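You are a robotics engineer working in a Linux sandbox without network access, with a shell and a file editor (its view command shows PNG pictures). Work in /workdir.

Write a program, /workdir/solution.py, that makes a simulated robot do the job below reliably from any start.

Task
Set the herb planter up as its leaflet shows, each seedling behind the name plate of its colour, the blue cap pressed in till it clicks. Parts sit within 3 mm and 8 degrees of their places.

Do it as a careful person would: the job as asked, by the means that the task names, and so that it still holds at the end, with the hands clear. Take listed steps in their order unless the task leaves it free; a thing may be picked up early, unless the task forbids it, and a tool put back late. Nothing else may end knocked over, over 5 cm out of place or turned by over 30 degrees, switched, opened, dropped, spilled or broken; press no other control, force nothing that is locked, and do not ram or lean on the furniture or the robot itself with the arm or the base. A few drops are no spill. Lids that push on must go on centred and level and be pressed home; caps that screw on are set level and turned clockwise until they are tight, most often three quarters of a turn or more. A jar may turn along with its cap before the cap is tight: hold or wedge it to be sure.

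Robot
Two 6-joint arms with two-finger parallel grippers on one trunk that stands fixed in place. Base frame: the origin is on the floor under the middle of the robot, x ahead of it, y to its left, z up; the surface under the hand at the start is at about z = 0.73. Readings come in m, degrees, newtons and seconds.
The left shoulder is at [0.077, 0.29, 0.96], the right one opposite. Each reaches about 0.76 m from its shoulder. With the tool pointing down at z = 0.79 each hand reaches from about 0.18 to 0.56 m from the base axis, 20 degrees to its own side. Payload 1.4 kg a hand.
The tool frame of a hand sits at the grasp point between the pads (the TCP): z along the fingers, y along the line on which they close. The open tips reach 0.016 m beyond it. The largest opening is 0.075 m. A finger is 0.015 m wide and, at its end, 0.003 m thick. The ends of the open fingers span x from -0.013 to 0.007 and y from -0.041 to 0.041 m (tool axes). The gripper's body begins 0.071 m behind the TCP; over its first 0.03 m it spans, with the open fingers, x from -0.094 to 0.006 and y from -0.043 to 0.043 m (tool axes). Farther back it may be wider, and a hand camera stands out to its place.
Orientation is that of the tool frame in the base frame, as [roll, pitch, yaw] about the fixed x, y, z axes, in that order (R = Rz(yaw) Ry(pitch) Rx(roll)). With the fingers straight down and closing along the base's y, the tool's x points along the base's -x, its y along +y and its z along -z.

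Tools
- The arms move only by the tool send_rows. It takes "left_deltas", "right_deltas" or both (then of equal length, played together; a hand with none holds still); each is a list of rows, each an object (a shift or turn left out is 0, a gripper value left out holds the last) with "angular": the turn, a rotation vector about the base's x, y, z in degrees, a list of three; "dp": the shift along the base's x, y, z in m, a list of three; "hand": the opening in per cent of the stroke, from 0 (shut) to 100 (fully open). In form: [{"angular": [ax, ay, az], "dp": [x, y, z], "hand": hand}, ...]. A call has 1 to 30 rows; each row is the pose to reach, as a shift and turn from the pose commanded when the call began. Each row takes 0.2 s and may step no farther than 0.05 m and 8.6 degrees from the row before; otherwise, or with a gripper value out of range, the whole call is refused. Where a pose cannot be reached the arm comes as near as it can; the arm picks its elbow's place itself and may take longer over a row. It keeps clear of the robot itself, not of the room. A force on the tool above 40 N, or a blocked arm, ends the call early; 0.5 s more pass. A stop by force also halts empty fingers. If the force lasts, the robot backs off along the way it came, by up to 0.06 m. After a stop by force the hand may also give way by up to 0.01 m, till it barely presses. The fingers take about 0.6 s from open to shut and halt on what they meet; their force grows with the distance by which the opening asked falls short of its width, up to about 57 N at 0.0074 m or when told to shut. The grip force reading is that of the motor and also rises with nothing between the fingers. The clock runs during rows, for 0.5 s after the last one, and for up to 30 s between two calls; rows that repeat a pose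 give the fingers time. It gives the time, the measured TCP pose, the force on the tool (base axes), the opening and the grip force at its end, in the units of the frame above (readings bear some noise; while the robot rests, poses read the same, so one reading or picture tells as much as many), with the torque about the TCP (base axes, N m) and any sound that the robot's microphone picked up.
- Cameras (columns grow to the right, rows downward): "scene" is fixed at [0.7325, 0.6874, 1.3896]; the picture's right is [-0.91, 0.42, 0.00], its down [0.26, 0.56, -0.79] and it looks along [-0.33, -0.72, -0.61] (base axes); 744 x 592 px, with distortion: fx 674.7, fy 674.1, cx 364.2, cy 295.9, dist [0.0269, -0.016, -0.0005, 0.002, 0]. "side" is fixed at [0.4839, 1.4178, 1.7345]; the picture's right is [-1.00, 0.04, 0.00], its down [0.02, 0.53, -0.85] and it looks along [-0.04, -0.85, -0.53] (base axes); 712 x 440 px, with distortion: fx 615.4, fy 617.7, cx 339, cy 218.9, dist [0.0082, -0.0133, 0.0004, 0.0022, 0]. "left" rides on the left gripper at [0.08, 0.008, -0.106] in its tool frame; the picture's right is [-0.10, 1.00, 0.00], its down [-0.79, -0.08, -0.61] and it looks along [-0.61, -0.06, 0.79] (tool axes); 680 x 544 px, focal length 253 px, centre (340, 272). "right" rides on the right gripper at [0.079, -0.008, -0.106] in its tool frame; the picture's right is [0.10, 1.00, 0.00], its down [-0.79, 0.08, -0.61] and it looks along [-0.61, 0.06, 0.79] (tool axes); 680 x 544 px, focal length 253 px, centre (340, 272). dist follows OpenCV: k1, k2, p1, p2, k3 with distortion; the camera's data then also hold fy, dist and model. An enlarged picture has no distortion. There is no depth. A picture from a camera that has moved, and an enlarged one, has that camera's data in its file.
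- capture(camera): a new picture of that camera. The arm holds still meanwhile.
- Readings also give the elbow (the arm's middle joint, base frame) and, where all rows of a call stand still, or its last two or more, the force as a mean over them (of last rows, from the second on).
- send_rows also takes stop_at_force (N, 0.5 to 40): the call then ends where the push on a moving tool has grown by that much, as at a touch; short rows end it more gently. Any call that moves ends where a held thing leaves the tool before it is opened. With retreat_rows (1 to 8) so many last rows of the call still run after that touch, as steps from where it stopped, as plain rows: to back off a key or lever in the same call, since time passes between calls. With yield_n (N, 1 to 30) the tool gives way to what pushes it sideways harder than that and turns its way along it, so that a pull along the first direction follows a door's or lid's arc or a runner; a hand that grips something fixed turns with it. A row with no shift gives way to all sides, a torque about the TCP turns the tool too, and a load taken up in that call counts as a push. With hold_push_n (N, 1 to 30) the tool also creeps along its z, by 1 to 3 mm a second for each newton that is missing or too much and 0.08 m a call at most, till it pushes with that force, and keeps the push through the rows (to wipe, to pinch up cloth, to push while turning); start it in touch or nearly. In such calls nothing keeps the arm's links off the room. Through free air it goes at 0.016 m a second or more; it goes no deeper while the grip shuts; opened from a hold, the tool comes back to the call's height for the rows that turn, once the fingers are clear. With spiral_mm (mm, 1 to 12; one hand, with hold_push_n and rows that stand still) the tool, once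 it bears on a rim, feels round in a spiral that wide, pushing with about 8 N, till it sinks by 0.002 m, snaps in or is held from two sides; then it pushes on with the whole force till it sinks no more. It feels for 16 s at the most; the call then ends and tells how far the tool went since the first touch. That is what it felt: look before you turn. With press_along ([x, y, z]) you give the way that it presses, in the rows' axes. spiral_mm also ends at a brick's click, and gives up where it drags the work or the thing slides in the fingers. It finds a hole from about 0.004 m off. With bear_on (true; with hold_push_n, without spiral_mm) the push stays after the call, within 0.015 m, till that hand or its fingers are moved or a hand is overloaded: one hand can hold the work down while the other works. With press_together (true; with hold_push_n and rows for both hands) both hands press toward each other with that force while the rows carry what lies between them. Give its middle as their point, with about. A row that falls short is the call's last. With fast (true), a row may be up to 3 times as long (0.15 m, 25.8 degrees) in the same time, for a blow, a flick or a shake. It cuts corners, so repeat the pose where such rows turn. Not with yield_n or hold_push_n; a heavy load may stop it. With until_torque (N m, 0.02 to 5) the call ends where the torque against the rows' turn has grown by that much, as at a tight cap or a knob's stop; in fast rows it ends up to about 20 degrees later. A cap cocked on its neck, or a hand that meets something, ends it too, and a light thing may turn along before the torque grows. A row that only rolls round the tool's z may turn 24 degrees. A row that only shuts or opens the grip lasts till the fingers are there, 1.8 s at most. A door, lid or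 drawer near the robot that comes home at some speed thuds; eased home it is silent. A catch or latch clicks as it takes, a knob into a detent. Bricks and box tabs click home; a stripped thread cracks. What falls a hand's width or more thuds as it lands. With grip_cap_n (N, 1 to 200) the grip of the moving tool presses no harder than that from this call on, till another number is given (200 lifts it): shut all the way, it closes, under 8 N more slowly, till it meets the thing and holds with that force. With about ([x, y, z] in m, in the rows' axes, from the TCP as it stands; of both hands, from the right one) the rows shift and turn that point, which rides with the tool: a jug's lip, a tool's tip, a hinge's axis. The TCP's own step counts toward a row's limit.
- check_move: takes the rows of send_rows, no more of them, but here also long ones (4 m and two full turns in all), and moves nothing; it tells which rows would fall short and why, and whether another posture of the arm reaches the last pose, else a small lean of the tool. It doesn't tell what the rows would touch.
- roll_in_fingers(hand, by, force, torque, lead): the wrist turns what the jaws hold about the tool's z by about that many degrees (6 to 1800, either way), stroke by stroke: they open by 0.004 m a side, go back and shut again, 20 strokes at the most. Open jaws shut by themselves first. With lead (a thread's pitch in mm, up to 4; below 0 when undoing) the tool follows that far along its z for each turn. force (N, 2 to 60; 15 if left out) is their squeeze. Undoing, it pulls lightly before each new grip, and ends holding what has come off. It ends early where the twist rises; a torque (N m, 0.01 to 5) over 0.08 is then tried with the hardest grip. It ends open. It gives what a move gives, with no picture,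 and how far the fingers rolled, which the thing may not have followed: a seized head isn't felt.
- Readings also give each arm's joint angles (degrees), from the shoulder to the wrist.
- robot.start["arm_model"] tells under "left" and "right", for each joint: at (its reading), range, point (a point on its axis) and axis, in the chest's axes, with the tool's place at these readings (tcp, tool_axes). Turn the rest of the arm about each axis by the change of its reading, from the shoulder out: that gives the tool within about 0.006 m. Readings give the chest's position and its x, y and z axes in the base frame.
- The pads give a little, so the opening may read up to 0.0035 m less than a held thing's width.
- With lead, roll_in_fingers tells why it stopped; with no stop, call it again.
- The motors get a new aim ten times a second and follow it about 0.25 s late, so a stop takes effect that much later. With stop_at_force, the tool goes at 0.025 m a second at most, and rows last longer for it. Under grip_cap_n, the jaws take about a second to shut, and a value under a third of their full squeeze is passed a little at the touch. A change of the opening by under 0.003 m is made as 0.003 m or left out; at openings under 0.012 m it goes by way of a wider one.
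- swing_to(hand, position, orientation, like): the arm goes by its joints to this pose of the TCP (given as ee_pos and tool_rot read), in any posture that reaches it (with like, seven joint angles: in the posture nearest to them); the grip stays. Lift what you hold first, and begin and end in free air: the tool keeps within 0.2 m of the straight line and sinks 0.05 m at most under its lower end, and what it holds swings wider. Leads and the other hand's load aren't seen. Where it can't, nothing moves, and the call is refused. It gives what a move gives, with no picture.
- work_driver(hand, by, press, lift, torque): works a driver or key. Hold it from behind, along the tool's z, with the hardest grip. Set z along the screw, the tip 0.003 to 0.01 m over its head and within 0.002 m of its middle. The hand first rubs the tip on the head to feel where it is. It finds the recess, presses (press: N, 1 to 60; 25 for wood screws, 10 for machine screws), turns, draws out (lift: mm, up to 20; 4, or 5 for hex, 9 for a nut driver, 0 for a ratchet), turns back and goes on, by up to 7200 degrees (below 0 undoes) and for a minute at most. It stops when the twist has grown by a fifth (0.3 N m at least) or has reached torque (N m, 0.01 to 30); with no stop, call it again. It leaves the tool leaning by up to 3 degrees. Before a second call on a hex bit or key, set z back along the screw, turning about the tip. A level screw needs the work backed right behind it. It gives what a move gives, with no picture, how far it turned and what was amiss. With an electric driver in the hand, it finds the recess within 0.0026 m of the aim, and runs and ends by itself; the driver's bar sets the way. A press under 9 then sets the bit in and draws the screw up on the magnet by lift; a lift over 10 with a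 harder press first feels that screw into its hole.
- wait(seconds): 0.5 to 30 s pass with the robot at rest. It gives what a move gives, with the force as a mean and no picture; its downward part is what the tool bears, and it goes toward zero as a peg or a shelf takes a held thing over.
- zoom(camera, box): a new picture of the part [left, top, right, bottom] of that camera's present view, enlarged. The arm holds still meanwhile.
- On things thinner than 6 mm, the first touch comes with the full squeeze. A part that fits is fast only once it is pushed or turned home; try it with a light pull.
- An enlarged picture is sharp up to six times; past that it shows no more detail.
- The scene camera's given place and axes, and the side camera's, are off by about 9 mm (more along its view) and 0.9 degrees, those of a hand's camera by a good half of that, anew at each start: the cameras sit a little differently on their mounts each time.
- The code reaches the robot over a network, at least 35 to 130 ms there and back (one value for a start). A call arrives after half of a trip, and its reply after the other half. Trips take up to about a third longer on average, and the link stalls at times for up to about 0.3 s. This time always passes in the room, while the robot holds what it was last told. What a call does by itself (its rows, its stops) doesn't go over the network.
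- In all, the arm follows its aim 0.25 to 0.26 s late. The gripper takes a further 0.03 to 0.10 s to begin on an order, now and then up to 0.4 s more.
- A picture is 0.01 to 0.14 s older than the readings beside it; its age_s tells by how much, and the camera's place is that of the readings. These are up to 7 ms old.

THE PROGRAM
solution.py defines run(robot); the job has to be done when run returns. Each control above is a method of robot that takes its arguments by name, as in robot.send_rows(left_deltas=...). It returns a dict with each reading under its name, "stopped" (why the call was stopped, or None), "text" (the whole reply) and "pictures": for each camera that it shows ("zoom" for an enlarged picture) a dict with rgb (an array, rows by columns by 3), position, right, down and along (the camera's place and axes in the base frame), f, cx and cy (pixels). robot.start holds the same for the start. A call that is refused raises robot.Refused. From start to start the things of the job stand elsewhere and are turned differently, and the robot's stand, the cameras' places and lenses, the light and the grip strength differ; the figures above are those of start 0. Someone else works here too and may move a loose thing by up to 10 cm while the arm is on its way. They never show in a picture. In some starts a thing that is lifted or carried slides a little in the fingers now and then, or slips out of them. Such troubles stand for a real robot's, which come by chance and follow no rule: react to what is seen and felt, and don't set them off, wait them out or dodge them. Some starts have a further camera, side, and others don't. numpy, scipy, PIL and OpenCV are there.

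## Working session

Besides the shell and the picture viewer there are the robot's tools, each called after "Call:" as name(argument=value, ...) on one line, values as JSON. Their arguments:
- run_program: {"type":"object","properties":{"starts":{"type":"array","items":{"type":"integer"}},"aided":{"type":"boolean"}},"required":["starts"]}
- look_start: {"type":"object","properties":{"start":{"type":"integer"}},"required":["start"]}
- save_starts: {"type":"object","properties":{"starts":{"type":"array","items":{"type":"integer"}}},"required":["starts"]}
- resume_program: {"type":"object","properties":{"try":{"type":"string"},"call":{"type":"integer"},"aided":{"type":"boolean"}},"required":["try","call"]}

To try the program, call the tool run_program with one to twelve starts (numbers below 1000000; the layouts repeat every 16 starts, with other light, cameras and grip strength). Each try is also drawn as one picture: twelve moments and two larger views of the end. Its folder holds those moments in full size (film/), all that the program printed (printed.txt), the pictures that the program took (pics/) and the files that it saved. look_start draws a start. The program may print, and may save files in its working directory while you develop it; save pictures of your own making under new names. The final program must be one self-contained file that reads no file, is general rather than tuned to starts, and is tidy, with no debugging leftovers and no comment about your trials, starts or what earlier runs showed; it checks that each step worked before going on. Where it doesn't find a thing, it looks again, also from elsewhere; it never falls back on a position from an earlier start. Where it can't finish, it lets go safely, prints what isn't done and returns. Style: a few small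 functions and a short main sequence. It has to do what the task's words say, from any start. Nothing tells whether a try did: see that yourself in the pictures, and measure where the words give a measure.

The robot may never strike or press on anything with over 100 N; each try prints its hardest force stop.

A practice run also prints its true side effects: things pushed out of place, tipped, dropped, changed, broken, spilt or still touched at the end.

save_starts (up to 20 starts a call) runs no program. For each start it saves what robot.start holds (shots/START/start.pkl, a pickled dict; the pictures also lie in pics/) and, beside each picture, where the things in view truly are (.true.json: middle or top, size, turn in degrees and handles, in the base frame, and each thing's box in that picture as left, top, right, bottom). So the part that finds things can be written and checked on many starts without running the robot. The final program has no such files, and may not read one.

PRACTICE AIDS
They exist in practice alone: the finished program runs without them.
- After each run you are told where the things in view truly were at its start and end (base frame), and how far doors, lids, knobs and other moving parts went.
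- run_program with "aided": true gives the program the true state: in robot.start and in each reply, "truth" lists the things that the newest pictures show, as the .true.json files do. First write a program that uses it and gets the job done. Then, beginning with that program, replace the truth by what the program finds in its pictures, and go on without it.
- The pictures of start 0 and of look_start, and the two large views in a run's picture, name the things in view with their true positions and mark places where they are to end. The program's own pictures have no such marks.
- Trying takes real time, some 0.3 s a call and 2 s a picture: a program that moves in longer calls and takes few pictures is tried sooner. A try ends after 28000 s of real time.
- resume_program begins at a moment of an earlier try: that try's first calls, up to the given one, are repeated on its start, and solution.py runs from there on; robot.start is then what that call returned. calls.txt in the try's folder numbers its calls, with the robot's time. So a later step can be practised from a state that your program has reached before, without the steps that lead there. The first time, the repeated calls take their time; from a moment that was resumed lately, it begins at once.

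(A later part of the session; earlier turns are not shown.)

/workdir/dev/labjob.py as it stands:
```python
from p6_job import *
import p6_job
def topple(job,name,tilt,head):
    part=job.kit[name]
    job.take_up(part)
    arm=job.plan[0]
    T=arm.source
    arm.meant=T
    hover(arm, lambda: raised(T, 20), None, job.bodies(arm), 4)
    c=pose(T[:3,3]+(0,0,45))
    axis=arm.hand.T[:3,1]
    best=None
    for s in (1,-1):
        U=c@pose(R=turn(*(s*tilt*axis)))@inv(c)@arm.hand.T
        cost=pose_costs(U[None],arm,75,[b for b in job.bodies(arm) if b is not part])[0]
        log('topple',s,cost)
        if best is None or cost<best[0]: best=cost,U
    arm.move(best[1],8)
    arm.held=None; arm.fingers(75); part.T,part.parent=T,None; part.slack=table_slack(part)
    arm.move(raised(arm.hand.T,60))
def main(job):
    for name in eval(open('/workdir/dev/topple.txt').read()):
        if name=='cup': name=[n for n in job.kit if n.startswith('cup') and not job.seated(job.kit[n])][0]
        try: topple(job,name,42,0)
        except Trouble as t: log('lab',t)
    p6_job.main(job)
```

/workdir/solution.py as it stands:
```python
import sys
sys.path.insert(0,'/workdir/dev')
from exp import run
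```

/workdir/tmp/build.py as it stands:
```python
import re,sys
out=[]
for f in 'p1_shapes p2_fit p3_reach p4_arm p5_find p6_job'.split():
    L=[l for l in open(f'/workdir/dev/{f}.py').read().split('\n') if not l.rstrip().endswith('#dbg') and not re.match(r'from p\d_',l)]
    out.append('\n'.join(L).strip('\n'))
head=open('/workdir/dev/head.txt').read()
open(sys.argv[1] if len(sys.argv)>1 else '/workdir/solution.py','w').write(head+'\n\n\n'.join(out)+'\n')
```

```bash
cd /workdir; grep -vE "refind|turn |hover|lower" runs/073_start292/log.txt | cut -c1-230 | head -70
```

```text
[0 314s] cup 2 left final width 51.40 depth 9 [-48.5 262.4  -6.  157.9  14.   34.8] [-33.6 508.   29.  154.2   5.7  15. ]
[0 316s] moving [ 0.4 -0.4  0.1 -0.1 -0.1 -0.1]
[1 320s] pick 2 0.93 [-2.1  2.4 66.7  0.2 -0.3 -0.2] [ 0.9 -0.1 -4.   1.5  0.2 -0.9]
[1 322s] moving [ 0.4 -0.2  0.   0.  -0.2  0.1]
[2 325s] pick 2 1.01 [ 1.3  2.  20.8  0.1  0.2 -0. ] [ 1.1  0.4 -4.2  1.5  0.4 -0.7]
[2 327s] moving [ 0.2 -0.3  0.   0.  -0.1  0. ]
[3 329s] pick 2 1.01 [-0.3 -0.2 -0.6 -0.3 -0.2 -0.2] [ 1.1  0.5 -4.2  1.5  0.4 -0.7]
[3 334s] held 48.50 0.98 [-0.   0.7 -0.  -0.4  0.1  0.2]
[3 335s] route 3 1 1.24 837.86
[3 338s] moving [ 1.1 -1.4  0.4 -0.4 -0.3  0. ]
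[4 347s] moving [ 0.3  0.1 -0.5 -0.   0.2  0.2]
[5 353s] topple 1 0.03
[5 353s] topple -1 1000.84
[5 360s] thyme seedling right final width 32 depth 9 [  7.3 543.1 -22.4 139.3  -0.8  -3.4] [ 28.9 476.5  17.5 139.4   5.6   3.8]
[5 360s] route 2 0 1.04 1042.58
[5 362s] route 2 0 2.24 1036.33
[5 365s] moving [ 0.6 -0.5 -0.3  0.  -0.1 -0. ]
[6 368s] pick 2 1.08 [ 0.8  2.7 69.8  0.2  0.4  0.7] [-1.1  0.4 -0.8  0.2 -3.2 -0.9]
[7 372s] pick 2 1.08 [-0.7  0.3 23.9  0.1 -0.1 -0.7] [-1.1  0.3 -0.5  0.3 -3.1 -1. ]
[7 375s] moving [0.5 0.1 0.1 0.1 0.  0.2]
[8 378s] pick 2 1.08 [-0.6 -0.8 -1.2  0.2  0.1  0.5] [-1.2 -0.  -0.5  0.3 -3.3 -1.2]
[8 383s] held 31.40 1.02 [ 0.1 -0.8 -0.  -0.3  0.1  0.2]
[8 385s] route 4 0 2.87 827.75
[8 388s] moving [ 0.6  0.2  0.  -0.  -0.3 -0.1]
[8 393s] moving [-0.3  0.  -0.5  0.  -0.   0.1]
[10 411s] topple 1 7000.00
[10 411s] topple -1 1004.62
[10 413s]   ! stopped in row 9 (right hand): the force on the tool passed its limit at 59 N (the readings are from after the stop); the commanded pose is now the measured one stopped in row 9 (right hand): the force on the tool pa
[10 413s] lab the arm did not get where it was sent
[10 415s] --- call 494 cup 2
[10 416s] cup 2 left final width 51.40 depth 9 [-48.2 261.4  -9.8 158.4  13.4  35.3] [-33.4 507.1  25.  154.8   5.1  15.5]
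[10 422s] route 4 1 2.76 1036.28
[10 427s] moving [ 0.1  0.2 -0.3  0.1 -0.1  0.2]
[10 430s] help False
[11 440s] pick 5 0.28 [-2.2  7.9 57.1  1.2 -0.4 -0.4] [ 0.6 -0.2 -3.5  1.5 -0.1 -1.3]
[11 440s] TROUBLE the cup 2 is not where it was
[11 444s] route 2 0 0.08 1042.58
[11 456s] lost cup 2 0.44
[11 456s] seat cup 2 0.53
[11 470s] find cup 2 4 0.94 0.49@247,53 0.42@355,374 0.24@194,-89 0.31@399,397 0.25@292,-183 0.27@326,-203 0.41@382,433 0.45@357,402 0.94@246,71
[12 472s] --- call 514 cup 3
[12 473s] cup 3 right final width 51.40 depth 9 [ 55.  519.8 -15.9 149.3   6.    6. ] [ 29.8 507.1  18.8 150.3  11.4  15.4]
[12 491s]   ! None heard: thud []
[12 492s] moving [-0.2  0.7 -0.4  0.1  0.1  0.2]
[13 495s] pick 2 1.06 [-8.   2.3 40.3 -0.  -0.1  0.2] [-0.7 -2.3 -5.7  0.1 -2.8 -0.8]
[13 498s] moving [ 0.2  0.4  0.1  0.1 -0.   0.1]
[14 502s] pick 2 1.03 [ 1.1 -1.3 20.8  0.   0.3  0. ] [-0.7 -2.5 -6.2  0.  -2.9 -0.9]
[14 505s] moving [-0.4 -0.2 -1.  -0.  -0.   0.1]
[15 508s] pick 2 1.06 [ 0.3 -0.6  0.8 -0.1 -0.3 -0.1] [-0.7 -1.8 -5.6  0.2 -2.8 -0.9]
[15 513s] held 49.20 0.98 [-0.4 -0.5 -0.1  0.3 -0.2  0.2]
[15 523s] moving [ 1.   0.8  0.7  0.1 -0.1  0.2]
[16 539s] moving [ 0.5 -0.3 -1.6  0.1  0.   0.4]
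[18 567s] before release [ 1.9 -0.5  5.3 -0.5 -0.5 -0. ] [-0.4 -0.8  0.   0.7 -0.2  0.1]
[19 586s] before release [ 0.2 -0.1  3.3 -0.1 -0.4 -0. ] [-0.5 -1.  -0.1  0.9 -0.4 -0. ]
[19 594s] moving [-0.1 -0.7  0.2 -0.1  0.2 -0.1]
[20 602s] placed [102. 100.  90.  92. 104.] [-0.3  0.2  0.2 -0.2  0.   0. ]
[20 602s] --- call 576 cup 2
[20 603s] cup 2 left final width 51.40 depth 9 [-65.6 421.  -64.3 199.9 -17.5  13.6] [-33.3 433.   -6.4 128.    3.1   5. ]
[20 608s] route 3 1 1.41 1037.34
[20 612s] moving [ 0.6 -0.7 -0.5 -0.  -0.4  0.1]
[21 616s] pick 2 0.90 [ 2.4  5.5 70.9  0.  -0.3 -0.2] [ 1.2 -3.6 -6.1  0.7  0.2 -1.2]
[21 621s] moving [ 0.  -0.1 -0.4  0.  -0.2  0.1]
[22 624s] pick 2 0.89 [ 0.2  1.9 22.1 -0.2  0.2  0.2] [ 1.3 -4.  -6.2  0.5  0.3 -1.1]
[22 629s] moving [-0.3 -0.2 -0.4  0.   0.   0. ]
[23 632s] pick 2 0.87 [-1.3 -0.8 -1.2 -0.2 -0.   0. ] [ 1.4 -4.2 -6.4  0.5  0.2 -1. ]
[23 637s] held 48.80 0.91 [-0.1 -0.9 -0.  -0.1  0.3  0.2]
[23 640s] route 10 8 10.43 920.16
[23 642s]   ! None left hand out of reach, approached as far as the arm can: row 5 (row 5: joint 4 at its end (1 is at the shoulder); short by 0.017 m and 0.0 degrees) []
[23 642s] TROUBLE the arm did not get where it was sent
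[23 651s] moving [ 0.4  0.1  0.  -0.  -0.1  0.1]
```

View /workdir/runs/073_start292/film.png

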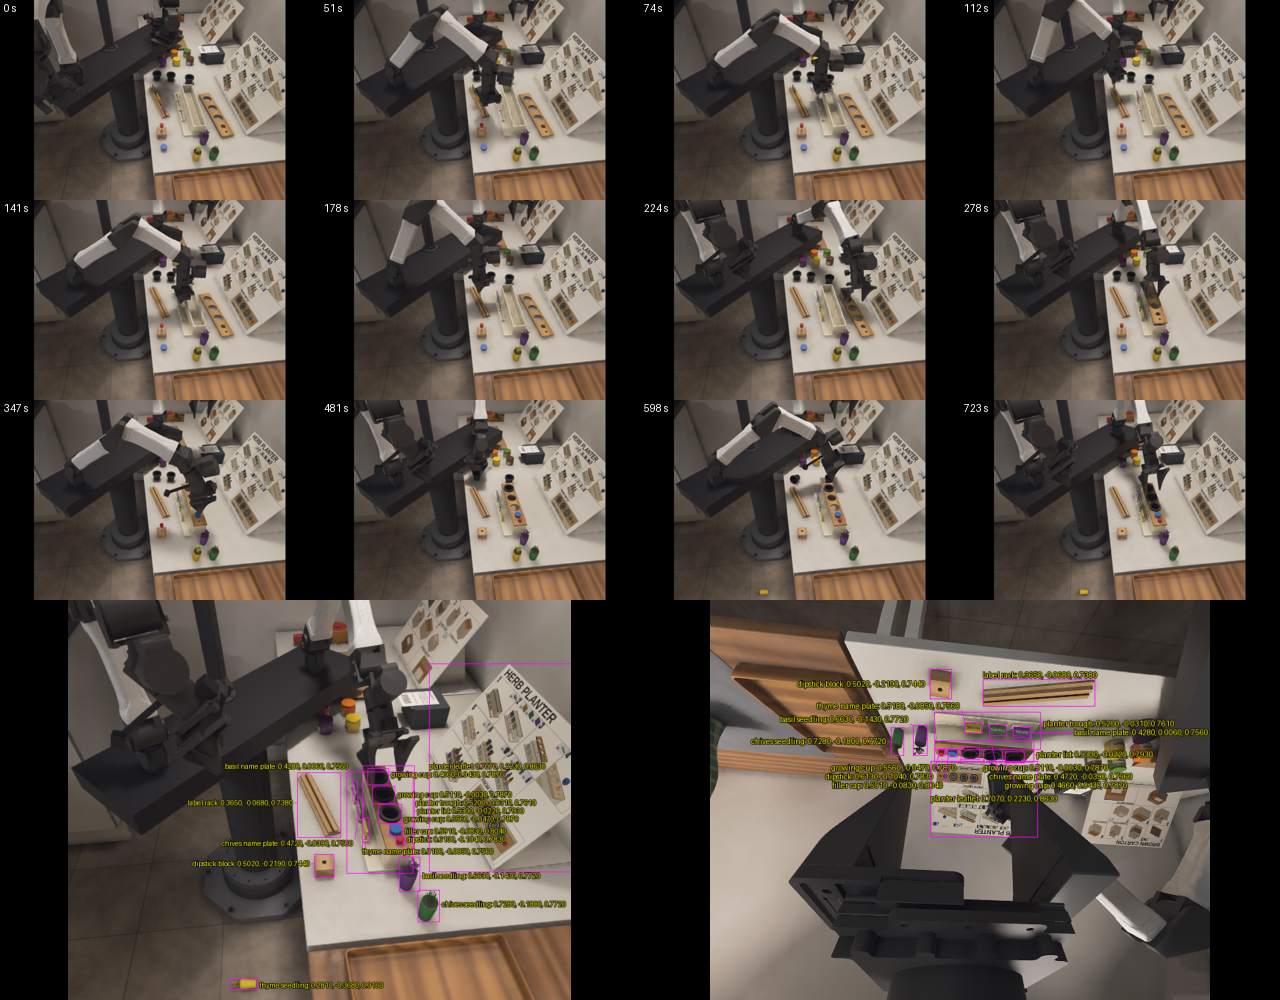

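```bash
cd /workdir; rm -f dev/resume.txt dev/topple.txt; mv dev/labjob.py tmp/lab_topple.py; python3 tmp/build.py; awk 'length>120' solution.py | wc -l; python3 -c "import ast;ast.parse(open('solution.py').read())"; diff tmp/run070_solution.py solution.py
```

```text
0
190a191,195
>     def fallen(self):
>         """Its pose on the table when it lies on its side."""
>         slant = np.arctan2(*(self.profile[1:] - self.profile[0]).T).max()
>         return pose((0, 0, self.profile[0, 0] * np.cos(slant)), turn(0, 90 - np.degrees(slant), 0))
> 
1036a1042,1046
>     @property
>     def unsteady(self):
>         """A cup or seedling that gave trouble and is not in its seat may have fallen over."""
>         return self.troubles > 0 and self.shape in (CUP, POT) and not self.parent
> 
1050,1051c1060,1064
< def table_slack(shape, shift=2):
<     return shift * np.array([1, 1, 0, 0, 0, 0 if isinstance(shape, Lathe) else 70 / norm(shape.hi[:2] + 40)])
---
> def table_slack(body, shift=2):
>     """The slack, in its own axes, that lets the body slide and turn on the table."""
>     R, shape = body.world[:3, :3], body.shape
>     spin = np.abs(R[2]) * (1, 1, not isinstance(shape, Lathe)) * 70 / norm(shape.hi[:2] + 40)
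>     return shift * np.r_[norm(R[:2].T), spin].round(2)
1058,1059c1071,1072
< def places(body, kit, known):
<     """Where such a thing can stand: rough poses, each with the shifts to try from it and their step."""
---
> def places(body, kit, known, fallen):
>     """Where such a thing can stand or lie: rough poses, each with the shifts to try from it and their step."""
1066,1067c1079,1080
<     spins, step = {TROUGH: (360, 9), LID: (360, 9), RACK: (180, 9)}.get(body.shape, (1, 4.5))
<     shifts = grid(*[np.arange(-90, 90, step)] * 2, [0])
---
>     spins, step = (360, 6) if fallen else {TROUGH: (360, 9), LID: (360, 9), RACK: (180, 9)}.get(body.shape, (1, 4.5))
>     shifts, T = grid(*[np.arange(-90, 90, step)] * 2, [0]), body.shape.fallen() if fallen else np.eye(4)
1070c1083,1084
<     return [(pose(middle, turn(0, 0, spin)), shifts, step) for middle in middles for spin in range(0, spins, 8)]
---
>     return [(pose(middle, turn(0, 0, spin)) @ T, shifts, step)
>             for middle in middles for spin in range(0, spins, 15 if fallen else 8)]
1088c1102
<         if len(picked) < 8 and all(norm(T[:3, 3] - U[:3, 3]) > 25 or T[:3, 0] @ U[:3, 0] < .9 for U in picked):
---
>         if len(picked) < 8 and all(norm(T[:3, 3] - U[:3, 3]) > 25 or T[:3, 1] @ U[:3, 1] < .9 for U in picked):
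1122,1123c1136,1138
<     for body.T in scan(views, body, places(body, kit, known), known):
<         body.slack = table_slack(body.shape, 6)
---
>     ways = (False, True) if body.unsteady else (False,)
>     for body.T in (T for fallen in ways for T in scan(views, body, places(body, kit, known, fallen), known)):
>         body.slack = table_slack(body, 6)
1131c1146,1147
<         body.T, body.slack = best[1], table_slack(body.shape)
---
>         body.T = best[1]
>         body.slack = table_slack(body)
1139c1155
<         body.slack = table_slack(body.shape, shift) if shift else body.slack
---
>         body.slack = table_slack(body, shift) if shift else body.slack
1158c1174,1175
<             least = .8 if body.shape in (TROUGH, LID) else .6  # long things also fit partly where they are not
---
>             # Long things, and ones that have fallen over, also fit partly where they are not.
>             least = .8 if body.shape in (TROUGH, LID) or body.unsteady else .6
1164a1182
>             body.troubles += 1
1214,1217c1232,1236
<     """Bring the open hand to the pose G in the part's frame, by sight. Returns whether it got there."""
<     planned = part.world
<     arm.travel(standoff(planned @ G, grip.opening, bodies), bodies, opening=grip.opening)
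<     for attempt in range(4):
---
>     """Bring the open hand to the pose G in the part's frame, by sight. Returns whether it got there.
> 
>     The hand stops for another look just over the part, before the fingers go round it.
>     """
>     def offset():
1219,1221c1238
<         off = difference(part.world @ G, arm.hand.T)[0]
<         if attempt == 0:
<             confirm(views, part, arm.things, "is not where it was")
---
>         confirm(views, part, arm.things, "is not where it was")
1224,1226c1241,1251
<         if attempt == 3 or norm(off) < 2.5 or attempt and off[2] > 9:
<             return norm(off) < min(7, grip.depth + 1)
<         arm.settle(part.world @ G)
---
>         return difference(part.world @ G, arm.hand.T)[0]
> 
>     planned = part.world
>     arm.travel(standoff(planned @ G, grip.opening, bodies), bodies, opening=grip.opening)
>     offset()
>     for attempt, lift in enumerate((22, 0, 0, 0)):
>         arm.settle(raised(part.world @ G, lift))
>         off = offset()
>         if norm(off) < 2.5 or attempt and off[2] > 9:
>             break
>     return norm(off) < min(7, grip.depth + 1)
1345c1370,1371
<     part.T, part.parent, part.slack = T, None, table_slack(part.shape)
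---
>     part.T, part.parent = T, None
>     part.slack = table_slack(part)
1369c1395
<             part.T, part.slack = pose(pull) @ part.T, table_slack(part.shape, 5)
---
>             part.T, part.slack = pose(pull) @ part.T, table_slack(part, 5)
```

Call:
run_program(starts=[340,341,342,343,344,345,346,347,348,349,350,351])

```text
start 340: the program ran to its end; ended at 789 s after 725 calls; force stops 0; side effects: none; picture: runs/074_start340/film.png
truly, at the start (base frame, m): planter lid middle [0.626, 0.033, 0.738], turned -38.0 degrees; growing cup middle [0.242, 0.07, 0.752], turned 48.0 degrees; basil seedling middle [0.663, -0.143, 0.772], turned -50.0 degrees; basil name plate middle [0.427, -0.11, 0.754], turned -32.0 degrees; growing cup middle [0.403, 0.156, 0.752], turned 139.0 degrees; chives seedling middle [0.728, -0.18, 0.772], turned -151.0 degrees; chives name plate middle [0.3, -0.031, 0.754], turned -32.0 degrees; growing cup middle [0.31, 0.111, 0.752], turned -69.0 degrees; thyme seedling middle [0.678, -0.225, 0.772], turned -59.0 degrees; thyme name plate middle [0.363, -0.07, 0.754], turned -32.0 degrees; dipstick middle [0.499, -0.219, 0.77], turned -48.0 degrees; filler cap middle [0.551, -0.271, 0.74], turned -78.0 degrees; plum jar middle [0.187, 0.194, 0.753], turned -63.0 degrees; label rack middle [0.363, -0.07, 0.738], turned -32.0 degrees; lemon jar middle [0.247, 0.255, 0.753], turned -45.0 degrees; cherry jar middle [0.127, 0.255, 0.753], turned -72.0 degrees
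truly, at the end (base frame, m): planter lid middle [0.531, -0.022, 0.793], turned -45.0 degrees; growing cup middle [0.51, -0.002, 0.787], turned 85.0 degrees; basil seedling middle [0.466, 0.043, 0.811], turned -74.0 degrees; basil name plate middle [0.427, 0.007, 0.756], turned -45.0 degrees; growing cup middle [0.556, -0.048, 0.787], turned 102.0 degrees; chives seedling middle [0.511, -0.002, 0.811], turned -126.0 degrees; chives name plate middle [0.473, -0.039, 0.756], turned -45.0 degrees; growing cup middle [0.466, 0.044, 0.787], turned -80.0 degrees; thyme seedling middle [0.556, -0.048, 0.811], turned -47.0 degrees; thyme name plate middle [0.518, -0.085, 0.756], turned -45.0 degrees; dipstick middle [0.614, -0.104, 0.783], turned -72.0 degrees; filler cap middle [0.592, -0.082, 0.804], turned -79.0 degrees; address label middle [0.368, 0.424, 0.805], turned -45.0 degrees; fig jar middle [0.308, 0.315, 0.753], turned -27.0 degrees; lime jar middle [0.247, 0.375, 0.753], turned -36.0 degrees; label feeder middle [0.386, 0.443, 0.767], turned -45.0 degrees
Looking again, as the cup 3 is not where it was.
The planter is set up.

start 341: the program ran to its end; ended at 1075 s after 984 calls; force stops 0; side effects: none; picture: runs/074_start341/film.png
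truly, at the start (base frame, m): planter lid middle [0.488, 0.14, 0.738], turned -136.0 degrees; growing cup middle [0.32, -0.002, 0.752], turned -160.0 degrees; basil seedling middle [0.702, -0.198, 0.772], turned -37.0 degrees; basil name plate middle [0.509, -0.192, 0.754], turned -41.0 degrees; growing cup middle [0.48, 0.243, 0.752], turned -37.0 degrees; chives seedling middle [0.786, -0.102, 0.772], turned -20.0 degrees; chives name plate middle [0.396, -0.093, 0.754], turned -41.0 degrees; growing cup middle [0.359, 0.132, 0.752], turned 147.0 degrees; thyme seedling middle [0.656, -0.238, 0.772], turned -130.0 degrees; thyme name plate middle [0.453, -0.143, 0.754], turned -41.0 degrees; dipstick middle [0.546, -0.275, 0.77], turned -62.0 degrees; filler cap middle [0.622, -0.324, 0.74], turned -32.0 degrees; plum jar middle [0.223, 0.159, 0.753], turned -63.0 degrees; lemon jar middle [0.283, 0.219, 0.753], turned -45.0 degrees; fig jar middle [0.343, 0.279, 0.753], turned -27.0 degrees; cherry jar middle [0.163, 0.219, 0.753], turned -72.0 degrees
truly, at the end (base frame, m): planter lid middle [0.567, -0.057, 0.793], turned -45.0 degrees; growing cup middle [0.592, -0.083, 0.787], turned 169.0 degrees; basil seedling middle [0.502, 0.007, 0.811], turned -21.0 degrees; basil name plate middle [0.463, -0.029, 0.756], turned -45.0 degrees; growing cup middle [0.546, -0.036, 0.787], turned -73.0 degrees; chives seedling middle [0.547, -0.037, 0.811], turned -36.0 degrees; chives name plate middle [0.508, -0.074, 0.756], turned -45.0 degrees; growing cup middle [0.501, 0.008, 0.787], turned 123.0 degrees; thyme seedling middle [0.592, -0.082, 0.811], turned -118.0 degrees; thyme name plate middle [0.553, -0.12, 0.756], turned -44.0 degrees; dipstick middle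 [0.65, -0.138, 0.783], turned -59.0 degrees; filler cap middle [0.628, -0.117, 0.804], turned -33.0 degrees; address label middle [0.403, 0.389, 0.805], turned -45.0 degrees; fig jar middle [0.343, 0.279, 0.753], turned -27.0 degrees; lime jar middle [0.283, 0.339, 0.753], turned -36.0 degrees; label feeder middle [0.421, 0.407, 0.767], turned -45.0 degrees
The planter is set up.

start 342: the program ran to its end; ended at 787 s after 765 calls; force stops 0; side effects: none; picture: runs/074_start342/film.png
truly, at the start (base frame, m): planter lid middle [0.552, -0.113, 0.738], turned -135.0 degrees; growing cup middle [0.648, 0.101, 0.752], turned -77.0 degrees; basil seedling middle [0.354, -0.185, 0.772], turned -158.0 degrees; basil name plate middle [0.347, 0.024, 0.754], turned -136.0 degrees; growing cup middle [0.737, 0.028, 0.752], turned 91.0 degrees; chives seedling middle [0.471, -0.287, 0.772], turned -118.0 degrees; chives name plate middle [0.455, 0.128, 0.754], turned -136.0 degrees; growing cup middle [0.61, -0.162, 0.752], turned 64.0 degrees; thyme seedling middle [0.257, -0.15, 0.772], turned 76.0 degrees; thyme name plate middle [0.401, 0.076, 0.754], turned -136.0 degrees; dipstick middle [0.27, -0.032, 0.77], turned -129.0 degrees; filler cap middle [0.2, -0.069, 0.74], turned -115.0 degrees; dipstick block middle [0.27, -0.032, 0.744], turned -129.0 degrees; planter trough middle [0.464, -0.026, 0.761], turned -135.0 degrees; label rack middle [0.401, 0.076, 0.738], turned -136.0 degrees; wooden tray middle [0.17, -0.339, 0.747], turned -135.0 degrees
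truly, at the end (base frame, m): planter lid middle [0.473, -0.036, 0.793], turned -135.0 degrees; growing cup middle [0.448, -0.062, 0.787], turned -136.0 degrees; basil seedling middle [0.538, 0.029, 0.811], turned -122.0 degrees; basil name plate middle [0.501, 0.068, 0.756], turned -136.0 degrees; growing cup middle [0.494, -0.016, 0.787], turned 66.0 degrees; chives seedling middle [0.493, -0.016, 0.811], turned -82.0 degrees; chives name plate middle [0.456, 0.022, 0.756], turned -134.0 degrees; growing cup middle [0.538, 0.03, 0.787], turned 100.0 degrees; thyme seedling middle [0.448, -0.062, 0.811], turned 40.0 degrees; thyme name plate middle [0.41, -0.023, 0.756], turned -135.0 degrees; dipstick middle [0.391, -0.118, 0.783], turned -141.0 degrees; filler cap middle [0.412, -0.096, 0.804], turned -73.0 degrees; wooden tray middle [0.17, -0.339, 0.747], turned -135.0 degrees; label rack middle [0.401, 0.076, 0.738], turned -136.0 degrees; dipstick block middle [0.271, -0.031, 0.744], turned -129.0 degrees; planter trough middle [0.464, -0.026, 0.761], turned -135.0 degrees
The planter is set up.

start 343: the program ran to its end; ended at 839 s after 793 calls; force stops 0; side effects: none; picture: runs/074_start343/film.png
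truly, at the start (base frame, m): planter lid middle [0.646, -0.062, 0.738], turned 89.0 degrees; growing cup middle [0.475, 0.21, 0.752], turned 129.0 degrees; basil seedling middle [0.492, -0.219, 0.772], turned -115.0 degrees; basil name plate middle [0.336, -0.005, 0.754], turned -81.0 degrees; growing cup middle [0.569, 0.176, 0.752], turned 0.0 degrees; chives seedling middle [0.577, -0.16, 0.772], turned 90.0 degrees; chives name plate middle [0.312, 0.143, 0.754], turned -81.0 degrees; growing cup middle [0.494, 0.303, 0.752], turned 16.0 degrees; thyme seedling middle [0.402, -0.17, 0.772], turned -99.0 degrees; thyme name plate middle [0.324, 0.069, 0.754], turned -81.0 degrees; dipstick middle [0.299, -0.096, 0.77], turned -67.0 degrees; filler cap middle [0.382, -0.241, 0.74], turned -48.0 degrees; label rack middle [0.324, 0.069, 0.738], turned -81.0 degrees; wooden tray middle [0.46, -0.42, 0.747], turned -90.0 degrees; planter trough middle [0.446, 0.01, 0.761], turned -90.0 degrees; plum jar middle [0.37, 0.405, 0.753], turned -108.0 degrees
truly, at the end (base frame, m): planter lid middle [0.461, 0.01, 0.793], turned -90.0 degrees; growing cup middle [0.462, -0.025, 0.787], turned 105.0 degrees; basil seedling middle [0.461, 0.101, 0.811], turned -79.0 degrees; basil name plate middle [0.407, 0.103, 0.756], turned -91.0 degrees; growing cup middle [0.461, 0.038, 0.787], turned -72.0 degrees; chives seedling middle [0.461, 0.038, 0.811], turned 115.0 degrees; chives name plate middle [0.407, 0.039, 0.756], turned -90.0 degrees; growing cup middle [0.461, 0.102, 0.787], turned -69.0 degrees; thyme seedling middle [0.461, -0.026, 0.811], turned -87.0 degrees; thyme name plate middle [0.406, -0.026, 0.756], turned -91.0 degrees; dipstick middle [0.46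, -0.107, 0.783], turned -7.0 degrees; filler cap middle [0.461, -0.076, 0.804], turned -84.0 degrees; lemon jar middle [0.455, 0.405, 0.753], turned -90.0 degrees; fig jar middle [0.54, 0.405, 0.753], turned -72.0 degrees; plum jar middle [0.37, 0.405, 0.753], turned -108.0 degrees; wooden tray middle [0.46, -0.42, 0.747], turned -90.0 degrees
The planter is set up.

start 344: the program ran to its end; ended at 711 s after 686 calls; force stops 0; side effects: none; picture: runs/074_start344/film.png
truly, at the start (base frame, m): planter lid middle [0.622, 0.107, 0.738], turned -82.0 degrees; growing cup middle [0.515, 0.141, 0.752], turned 13.0 degrees; basil seedling middle [0.449, -0.3, 0.772], turned -111.0 degrees; basil name plate middle [0.334, -0.078, 0.754], turned -79.0 degrees; growing cup middle [0.42, 0.126, 0.752], turned 52.0 degrees; chives seedling middle [0.572, -0.258, 0.772], turned 139.0 degrees; chives name plate middle [0.305, 0.069, 0.754], turned -79.0 degrees; growing cup middle [0.621, -0.174, 0.752], turned -74.0 degrees; thyme seedling middle [0.395, -0.29, 0.772], turned -90.0 degrees; thyme name plate middle [0.32, -0.004, 0.754], turned -79.0 degrees; dipstick middle [0.294, -0.194, 0.77], turned -87.0 degrees; filler cap middle [0.304, -0.29, 0.74], turned -75.0 degrees; dipstick block middle [0.294, -0.194, 0.744], turned -87.0 degrees; label rack middle [0.32, -0.004, 0.738], turned -79.0 degrees; planter trough middle [0.446, -0.09, 0.761], turned -90.0 degrees; plum jar middle [0.37, 0.305, 0.753], turned -108.0 degrees
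truly, at the end (base frame, m): planter lid middle [0.46, -0.091, 0.793], turned -90.0 degrees; growing cup middle [0.46, -0.063, 0.787], turned -10.0 degrees; basil seedling middle [0.46, 0.0, 0.811], turned -75.0 degrees; basil name plate middle [0.406, 0.002, 0.756], turned -90.0 degrees; growing cup middle [0.46, -0.127, 0.787], turned 41.0 degrees; chives seedling middle [0.461, -0.064, 0.811], turned 164.0 degrees; chives name plate middle [0.407, -0.063, 0.756], turned -90.0 degrees; growing cup middle [0.46, 0.001, 0.787], turned -24.0 degrees; thyme seedling middle [0.461, -0.127, 0.811], turned -65.0 degrees; thyme name plate middle [0.406, -0.126, 0.756], turned -90.0 degrees; dipstick middle [0.46, -0.207, 0.783], turned -27.0 degrees; filler cap middle [0.46, -0.177, 0.804], turned 3.0 degrees; plum jar middle [0.37, 0.305, 0.753], turned -108.0 degrees; cherry jar middle [0.37, 0.39, 0.753], turned -117.0 degrees; lemon jar middle [0.455, 0.305, 0.753], turned -90.0 degrees; apricot jar middle [0.455, 0.39, 0.753], turned -99.0 degrees
The planter is set up.

start 345: the program ran to its end; ended at 750 s after 678 calls; force stops 0; side effects: none; picture: runs/074_start345/film.png
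truly, at the start (base frame, m): planter lid middle [0.41, 0.261, 0.738], turned 147.0 degrees; growing cup middle [0.194, 0.147, 0.752], turned 62.0 degrees; basil seedling middle [0.618, 0.026, 0.772], turned -58.0 degrees; basil name plate middle [0.341, -0.053, 0.754], turned -57.0 degrees; growing cup middle [0.299, 0.171, 0.752], turned 60.0 degrees; chives seedling middle [0.636, -0.061, 0.772], turned 16.0 degrees; chives name plate middle [0.259, 0.072, 0.754], turned -57.0 degrees; growing cup middle [0.576, 0.119, 0.752], turned 78.0 degrees; thyme seedling middle [0.584, -0.152, 0.772], turned -33.0 degrees; thyme name plate middle [0.3, 0.01, 0.754], turned -57.0 degrees; dipstick middle [0.437, -0.14, 0.77], turned -71.0 degrees; filler cap middle [0.5, -0.203, 0.74], turned -25.0 degrees; fig jar middle [0.237, 0.385, 0.753], turned -27.0 degrees; lemon jar middle [0.177, 0.325, 0.753], turned -45.0 degrees; address label middle [0.297, 0.495, 0.805], turned -45.0 degrees; plum jar middle [0.117, 0.265, 0.753], turned -63.0 degrees
truly, at the end (base frame, m): planter lid middle [0.46, 0.049, 0.793], turned -45.0 degrees; growing cup middle [0.486, 0.024, 0.787], turned 158.0 degrees; basil seedling middle [0.395, 0.114, 0.811], turned -46.0 degrees; basil name plate middle [0.356, 0.076, 0.756], turned -45.0 degrees; growing cup middle [0.394, 0.115, 0.787], turned 31.0 degrees; chives seedling middle [0.441, 0.068, 0.811], turned 53.0 degrees; chives name plate middle [0.401, 0.031, 0.756], turned -45.0 degrees; growing cup middle [0.44, 0.069, 0.787], turned 55.0 degrees; thyme seedling middle [0.486, 0.023, 0.811], turned -10.0 degrees; thyme name plate middle [0.446, -0.014, 0.756], turned -45.0 degrees; dipstick middle [0.543, -0.033, 0.783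], turned -59.0 degrees; filler cap middle [0.521, -0.011, 0.804], turned -7.0 degrees; address label middle [0.297, 0.495, 0.805], turned -45.0 degrees; fig jar middle [0.237, 0.385, 0.753], turned -27.0 degrees; lemon jar middle [0.177, 0.325, 0.753], turned -45.0 degrees; label feeder middle [0.315, 0.513, 0.767], turned -45.0 degrees
The planter is set up.

start 346: the program ran to its end; ended at 825 s after 763 calls; force stops 0; side effects: none; picture: runs/074_start346/film.png
truly, at the start (base frame, m): planter lid middle [0.672, 0.112, 0.738], turned 135.0 degrees; growing cup middle [0.265, 0.153, 0.752], turned -84.0 degrees; basil seedling middle [0.702, -0.122, 0.772], turned 90.0 degrees; basil name plate middle [0.441, -0.088, 0.754], turned -62.0 degrees; growing cup middle [0.376, 0.159, 0.752], turned -45.0 degrees; chives seedling middle [0.718, -0.027, 0.772], turned -141.0 degrees; chives name plate middle [0.371, 0.044, 0.754], turned -62.0 degrees; growing cup middle [0.396, 0.291, 0.752], turned 10.0 degrees; thyme seedling middle [0.624, -0.107, 0.772], turned 152.0 degrees; thyme name plate middle [0.406, -0.022, 0.754], turned -62.0 degrees; dipstick middle [0.538, -0.114, 0.77], turned -75.0 degrees; filler cap middle [0.593, -0.222, 0.74], turned -19.0 degrees; label rack middle [0.406, -0.022, 0.738], turned -62.0 degrees; plum jar middle [0.187, 0.265, 0.753], turned -63.0 degrees; lemon jar middle [0.247, 0.325, 0.753], turned -45.0 degrees; planter trough middle [0.52, 0.04, 0.761], turned -45.0 degrees
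truly, at the end (base frame, m): planter lid middle [0.532, 0.052, 0.793], turned -45.0 degrees; growing cup middle [0.557, 0.027, 0.787], turned -34.0 degrees; basil seedling middle [0.467, 0.115, 0.811], turned 114.0 degrees; basil name plate middle [0.429, 0.076, 0.756], turned -44.0 degrees; growing cup middle [0.512, 0.071, 0.787], turned -69.0 degrees; chives seedling middle [0.512, 0.071, 0.811], turned -141.0 degrees; chives name plate middle [0.474, 0.032, 0.756], turned -45.0 degrees; growing cup middle [0.466, 0.116, 0.787], turned -41.0 degrees; thyme seedling middle [0.556, 0.028, 0.811], turned 164.0 degrees; thyme name plate middle [0.52, -0.013, 0.756], turned -45.0 degrees; dipstick middle [0.615, -0.03, 0.783], turned -75.0 degrees; filler cap middle [0.593, -0.009, 0.804], turned 4.0 degrees; address label middle [0.368, 0.495, 0.805], turned -45.0 degrees; fig jar middle [0.308, 0.385, 0.753], turned -27.0 degrees; lemon jar middle [0.247, 0.325, 0.753], turned -45.0 degrees; lime jar middle [0.247, 0.445, 0.753], turned -36.0 degrees
The planter is set up.

start 347: the program ran to its end; ended at 810 s after 684 calls; force stops 9, the hardest at 53 N; side effects: none; picture: runs/074_start347/film.png
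truly, at the start (base frame, m): planter lid middle [0.58, 0.218, 0.738], turned 149.0 degrees; growing cup middle [0.206, 0.146, 0.752], turned 152.0 degrees; basil seedling middle [0.633, -0.059, 0.772], turned 84.0 degrees; basil name plate middle [0.423, -0.07, 0.754], turned -61.0 degrees; growing cup middle [0.238, 0.258, 0.752], turned -168.0 degrees; chives seedling middle [0.713, -0.024, 0.772], turned -72.0 degrees; chives name plate middle [0.349, 0.061, 0.754], turned -61.0 degrees; growing cup middle [0.341, 0.271, 0.752], turned -46.0 degrees; thyme seedling middle [0.602, -0.116, 0.772], turned -37.0 degrees; thyme name plate middle [0.386, -0.004, 0.754], turned -61.0 degrees; dipstick middle [0.492, -0.112, 0.77], turned -50.0 degrees; filler cap middle [0.555, -0.161, 0.74], turned -23.0 degrees; plum jar middle [0.152, 0.301, 0.753], turned -63.0 degrees; lemon jar middle [0.212, 0.361, 0.753], turned -45.0 degrees; label rack middle [0.386, -0.004, 0.738], turned -61.0 degrees; planter trough middle [0.485, 0.075, 0.761], turned -45.0 degrees
truly, at the end (base frame, m): planter lid middle [0.495, 0.085, 0.793], turned -45.0 degrees; growing cup middle [0.475, 0.105, 0.787], turned 68.0 degrees; basil seedling middle [0.633, -0.059, 0.772], turned 84.0 degrees; basil name plate middle [0.391, 0.112, 0.756], turned -46.0 degrees; growing cup middle [0.174, 0.182, 0.752], turned -167.0 degrees; chives seedling middle [0.713, -0.024, 0.772], turned -72.0 degrees; chives name plate middle [0.437, 0.067, 0.756], turned -46.0 degrees; growing cup middle [0.43, 0.15, 0.787], turned -97.0 degrees; thyme seedling middle [0.602, -0.116, 0.772], turned -37.0 degrees; thyme name plate middle [0.483, 0.022, 0.756], turned -45.0 degrees; dipstick middle [0.578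, 0.003, 0.783], turned -41.0 degrees; filler cap middle [0.556, 0.025, 0.804], turned -23.0 degrees; fig jar middle [0.272, 0.421, 0.753], turned -27.0 degrees; lemon jar middle [0.212, 0.361, 0.753], turned -45.0 degrees; address label middle [0.332, 0.53, 0.805], turned -45.0 degrees; plum jar middle [0.152, 0.301, 0.753], turned -63.0 degrees
Looking again, as the cup 3 is not where it was.
Looking again, as the arm did not get where it was sent.
Looking again, as the arm did not get where it was sent.
Looking again, as the arm did not get where it was sent.
Looking again, as the arm did not get where it was sent.
Looking again, as the arm did not get where it was sent.
Looking again, as the arm did not get where it was sent.
Looking again, as the arm did not get where it was sent.
Looking again, as the arm did not get where it was sent.
Looking again, as the arm did not get where it was sent.
Looking again, as the arm did not get where it was sent.
Looking again, as the arm did not get where it was sent.
Looking again, as the arm did not get where it was sent.
Looking again, as the arm did not get where it was sent.
Looking again, as the arm did not get where it was sent.
Looking again, as the arm did not get where it was sent.
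Looking again, as the arm did not get where it was sent.
Looking again, as the arm did not get where it was sent.
Looking again, as the arm did not get where it was sent.
Not seen in place: cup 3, basil seedling, chives seedling, thyme seedling.

start 348: the program ran to its end; ended at 911 s after 883 calls; force stops 1, the hardest at 41 N; side effects: none; picture: runs/074_start348/film.png
truly, at the start (base frame, m): planter lid middle [0.467, 0.259, 0.738], turned 118.0 degrees; growing cup middle [0.199, 0.132, 0.752], turned -124.0 degrees; basil seedling middle [0.614, 0.033, 0.772], turned -35.0 degrees; basil name plate middle [0.338, -0.07, 0.754], turned -52.0 degrees; growing cup middle [0.314, 0.182, 0.752], turned 150.0 degrees; chives seedling middle [0.62, -0.09, 0.772], turned -170.0 degrees; chives name plate middle [0.246, 0.048, 0.754], turned -52.0 degrees; growing cup middle [0.267, 0.296, 0.752], turned -50.0 degrees; thyme seedling middle [0.56, -0.12, 0.772], turned -174.0 degrees; thyme name plate middle [0.292, -0.011, 0.754], turned -52.0 degrees; dipstick middle [0.458, -0.105, 0.77], turned -69.0 degrees; filler cap middle [0.485, -0.167, 0.74], turned -36.0 degrees; label rack middle [0.292, -0.011, 0.738], turned -52.0 degrees; dipstick block middle [0.458, -0.105, 0.744], turned -69.0 degrees; planter trough middle [0.45, 0.04, 0.761], turned -45.0 degrees; lemon jar middle [0.177, 0.325, 0.753], turned -45.0 degrees
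truly, at the end (base frame, m): planter lid middle [0.461, 0.049, 0.793], turned -45.0 degrees; growing cup middle [0.441, 0.068, 0.787], turned -175.0 degrees; basil seedling middle [0.395, 0.115, 0.811], turned -34.0 degrees; basil name plate middle [0.357, 0.075, 0.756], turned -45.0 degrees; growing cup middle [0.486, 0.023, 0.787], turned 142.0 degrees; chives seedling middle [0.44, 0.068, 0.811], turned -146.0 degrees; chives name plate middle [0.402, 0.031, 0.756], turned -45.0 degrees; growing cup middle [0.395, 0.114, 0.787], turned -103.0 degrees; thyme seedling middle [0.486, 0.023, 0.811], turned -163.0 degrees; thyme name plate middle [0.447, -0.014, 0.756], turned -45.0 degrees; dipstick middle [0.544, -0.034, 0.783], turned -57.0 degrees; filler cap middle [0.522, -0.012, 0.804], turned -23.0 degrees; address label middle [0.297, 0.495, 0.805], turned -45.0 degrees; fig jar middle [0.237, 0.385, 0.753], turned -27.0 degrees; lemon jar middle [0.177, 0.325, 0.753], turned -45.0 degrees; label feeder middle [0.315, 0.513, 0.767], turned -45.0 degrees
Looking again, as the arm did not get where it was sent.
Looking again, as the cup 1 is not where it was.
The planter is set up.

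start 349: the program ran to its end; ended at 908 s after 837 calls; force stops 0; side effects: none; picture: runs/074_start349/film.png
truly, at the start (base frame, m): planter lid middle [0.585, -0.151, 0.738], turned 36.0 degrees; growing cup middle [0.599, 0.225, 0.752], turned -54.0 degrees; basil seedling middle [0.317, -0.216, 0.772], turned -138.0 degrees; basil name plate middle [0.366, 0.035, 0.754], turned -137.0 degrees; growing cup middle [0.695, 0.111, 0.752], turned -116.0 degrees; chives seedling middle [0.368, -0.192, 0.772], turned -148.0 degrees; chives name plate middle [0.475, 0.138, 0.754], turned -137.0 degrees; growing cup middle [0.747, 0.019, 0.752], turned 21.0 degrees; thyme seedling middle [0.319, -0.135, 0.772], turned -150.0 degrees; thyme name plate middle [0.421, 0.087, 0.754], turned -137.0 degrees; dipstick middle [0.272, -0.048, 0.77], turned -130.0 degrees; filler cap middle [0.246, -0.138, 0.74], turned -155.0 degrees; label rack middle [0.421, 0.087, 0.738], turned -137.0 degrees; dipstick block middle [0.272, -0.048, 0.744], turned -130.0 degrees; planter trough middle [0.464, -0.026, 0.761], turned -135.0 degrees; wooden tray middle [0.17, -0.339, 0.747], turned -135.0 degrees
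truly, at the end (base frame, m): planter lid middle [0.474, -0.035, 0.793], turned -135.0 degrees; growing cup middle [0.538, 0.031, 0.787], turned -65.0 degrees; basil seedling middle [0.539, 0.03, 0.811], turned -113.0 degrees; basil name plate middle [0.5, 0.067, 0.756], turned -135.0 degrees; growing cup middle [0.449, -0.061, 0.787], turned -116.0 degrees; chives seedling middle [0.494, -0.016, 0.811], turned -136.0 degrees; chives name plate middle [0.455, 0.022, 0.756], turned -135.0 degrees; growing cup middle [0.493, -0.016, 0.787], turned 5.0 degrees; thyme seedling middle [0.449, -0.061, 0.811], turned -150.0 degrees; thyme name plate middle [0.41, -0.023, 0.756], turned -135.0 degrees; dipstick middle [0.391, -0.117, 0.783], turned -142.0 degrees; filler cap middle [0.413, -0.096, 0.804], turned 145.0 degrees; wooden tray middle [0.17, -0.339, 0.747], turned -135.0 degrees; label rack middle [0.421, 0.087, 0.738], turned -136.0 degrees; dipstick block middle [0.274, -0.046, 0.744], turned -130.0 degrees; planter trough middle [0.464, -0.026, 0.761], turned -135.0 degrees
The planter is set up.

start 350: the program ran to its end; ended at 753 s after 736 calls; force stops 0; side effects: none; picture: runs/074_start350/film.png
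truly, at the start (base frame, m): planter lid middle [0.63, 0.162, 0.738], turned 161.0 degrees; growing cup middle [0.321, 0.142, 0.752], turned -22.0 degrees; basil seedling middle [0.677, -0.07, 0.772], turned 136.0 degrees; basil name plate middle [0.431, -0.077, 0.754], turned -40.0 degrees; growing cup middle [0.398, 0.315, 0.752], turned 107.0 degrees; chives seedling middle [0.723, -0.026, 0.772], turned 45.0 degrees; chives name plate middle [0.317, 0.02, 0.754], turned -40.0 degrees; growing cup middle [0.268, 0.22, 0.752], turned -89.0 degrees; thyme seedling middle [0.618, -0.116, 0.772], turned -16.0 degrees; thyme name plate middle [0.374, -0.029, 0.754], turned -40.0 degrees; dipstick middle [0.522, -0.172, 0.77], turned -50.0 degrees; filler cap middle [0.58, -0.226, 0.74], turned -65.0 degrees; plum jar middle [0.187, 0.265, 0.753], turned -63.0 degrees; lemon jar middle [0.247, 0.325, 0.753], turned -45.0 degrees; label rack middle [0.374, -0.029, 0.738], turned -40.0 degrees; fig jar middle [0.308, 0.385, 0.753], turned -27.0 degrees
truly, at the end (base frame, m): planter lid middle [0.531, 0.05, 0.793], turned -45.0 degrees; growing cup middle [0.511, 0.07, 0.787], turned -34.0 degrees; basil seedling middle [0.467, 0.114, 0.811], turned 149.0 degrees; basil name plate middle [0.427, 0.076, 0.756], turned -45.0 degrees; growing cup middle [0.466, 0.114, 0.787], turned 59.0 degrees; chives seedling middle [0.512, 0.069, 0.811], turned 56.0 degrees; chives name plate middle [0.472, 0.031, 0.756], turned -45.0 degrees; growing cup middle [0.557, 0.023, 0.787], turned -150.0 degrees; thyme seedling middle [0.558, 0.024, 0.811], turned 8.0 degrees; thyme name plate middle [0.518, -0.015, 0.756], turned -45.0 degrees; dipstick middle [0.614, -0.033,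 0.783], turned -39.0 degrees; filler cap middle [0.592, -0.011, 0.804], turned -59.0 degrees; address label middle [0.368, 0.495, 0.805], turned -45.0 degrees; fig jar middle [0.308, 0.385, 0.753], turned -27.0 degrees; lemon jar middle [0.247, 0.325, 0.753], turned -45.0 degrees; lime jar middle [0.247, 0.445, 0.753], turned -36.0 degrees
Looking again, as the lid is not where it was.
The planter is set up.

start 351: the program ran to its end; ended at 805 s after 800 calls; force stops 0; side effects: none; picture: runs/074_start351/film.png
truly, at the start (base frame, m): planter lid middle [0.593, -0.086, 0.738], turned -144.0 degrees; growing cup middle [0.541, 0.181, 0.752], turned 42.0 degrees; basil seedling middle [0.32, -0.205, 0.772], turned -107.0 degrees; basil name plate middle [0.355, 0.014, 0.754], turned -126.0 degrees; growing cup middle [0.773, 0.079, 0.752], turned -21.0 degrees; chives seedling middle [0.388, -0.218, 0.772], turned 148.0 degrees; chives name plate middle [0.442, 0.136, 0.754], turned -126.0 degrees; growing cup middle [0.606, 0.213, 0.752], turned 44.0 degrees; thyme seedling middle [0.301, -0.119, 0.772], turned -156.0 degrees; thyme name plate middle [0.398, 0.075, 0.754], turned -126.0 degrees; dipstick middle [0.288, -0.032, 0.77], turned -137.0 degrees; filler cap middle [0.225, -0.115, 0.74], turned -26.0 degrees; label rack middle [0.398, 0.075, 0.738], turned -126.0 degrees; dipstick block middle [0.288, -0.032, 0.744], turned -137.0 degrees; planter trough middle [0.464, -0.026, 0.761], turned -135.0 degrees; wooden tray middle [0.17, -0.339, 0.747], turned -135.0 degrees
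truly, at the end (base frame, m): planter lid middle [0.475, -0.036, 0.793], turned -135.0 degrees; growing cup middle [0.539, 0.03, 0.787], turned 41.0 degrees; basil seedling middle [0.539, 0.03, 0.811], turned -69.0 degrees; basil name plate middle [0.501, 0.068, 0.756], turned -136.0 degrees; growing cup middle [0.449, -0.06, 0.787], turned -70.0 degrees; chives seedling middle [0.495, -0.016, 0.811], turned 173.0 degrees; chives name plate middle [0.456, 0.023, 0.756], turned -136.0 degrees; growing cup middle [0.494, -0.015, 0.787], turned 21.0 degrees; thyme seedling middle [0.449, -0.061, 0.811], turned -156.0 degrees; thyme name plate middle [0.41, -0.023, 0.756], turned -135.0 degrees; dipstick middle [0.393, -0.117, 0.783], turned -149.0 degrees; filler cap middle [0.414, -0.096, 0.804], turned -86.0 degrees; wooden tray middle [0.17, -0.339, 0.747], turned -135.0 degrees; label rack middle [0.4, 0.074, 0.738], turned -126.0 degrees; dipstick block middle [0.29, -0.031, 0.744], turned -137.0 degrees; planter trough middle [0.464, -0.026, 0.761], turned -135.0 degrees
The planter is set up.
```

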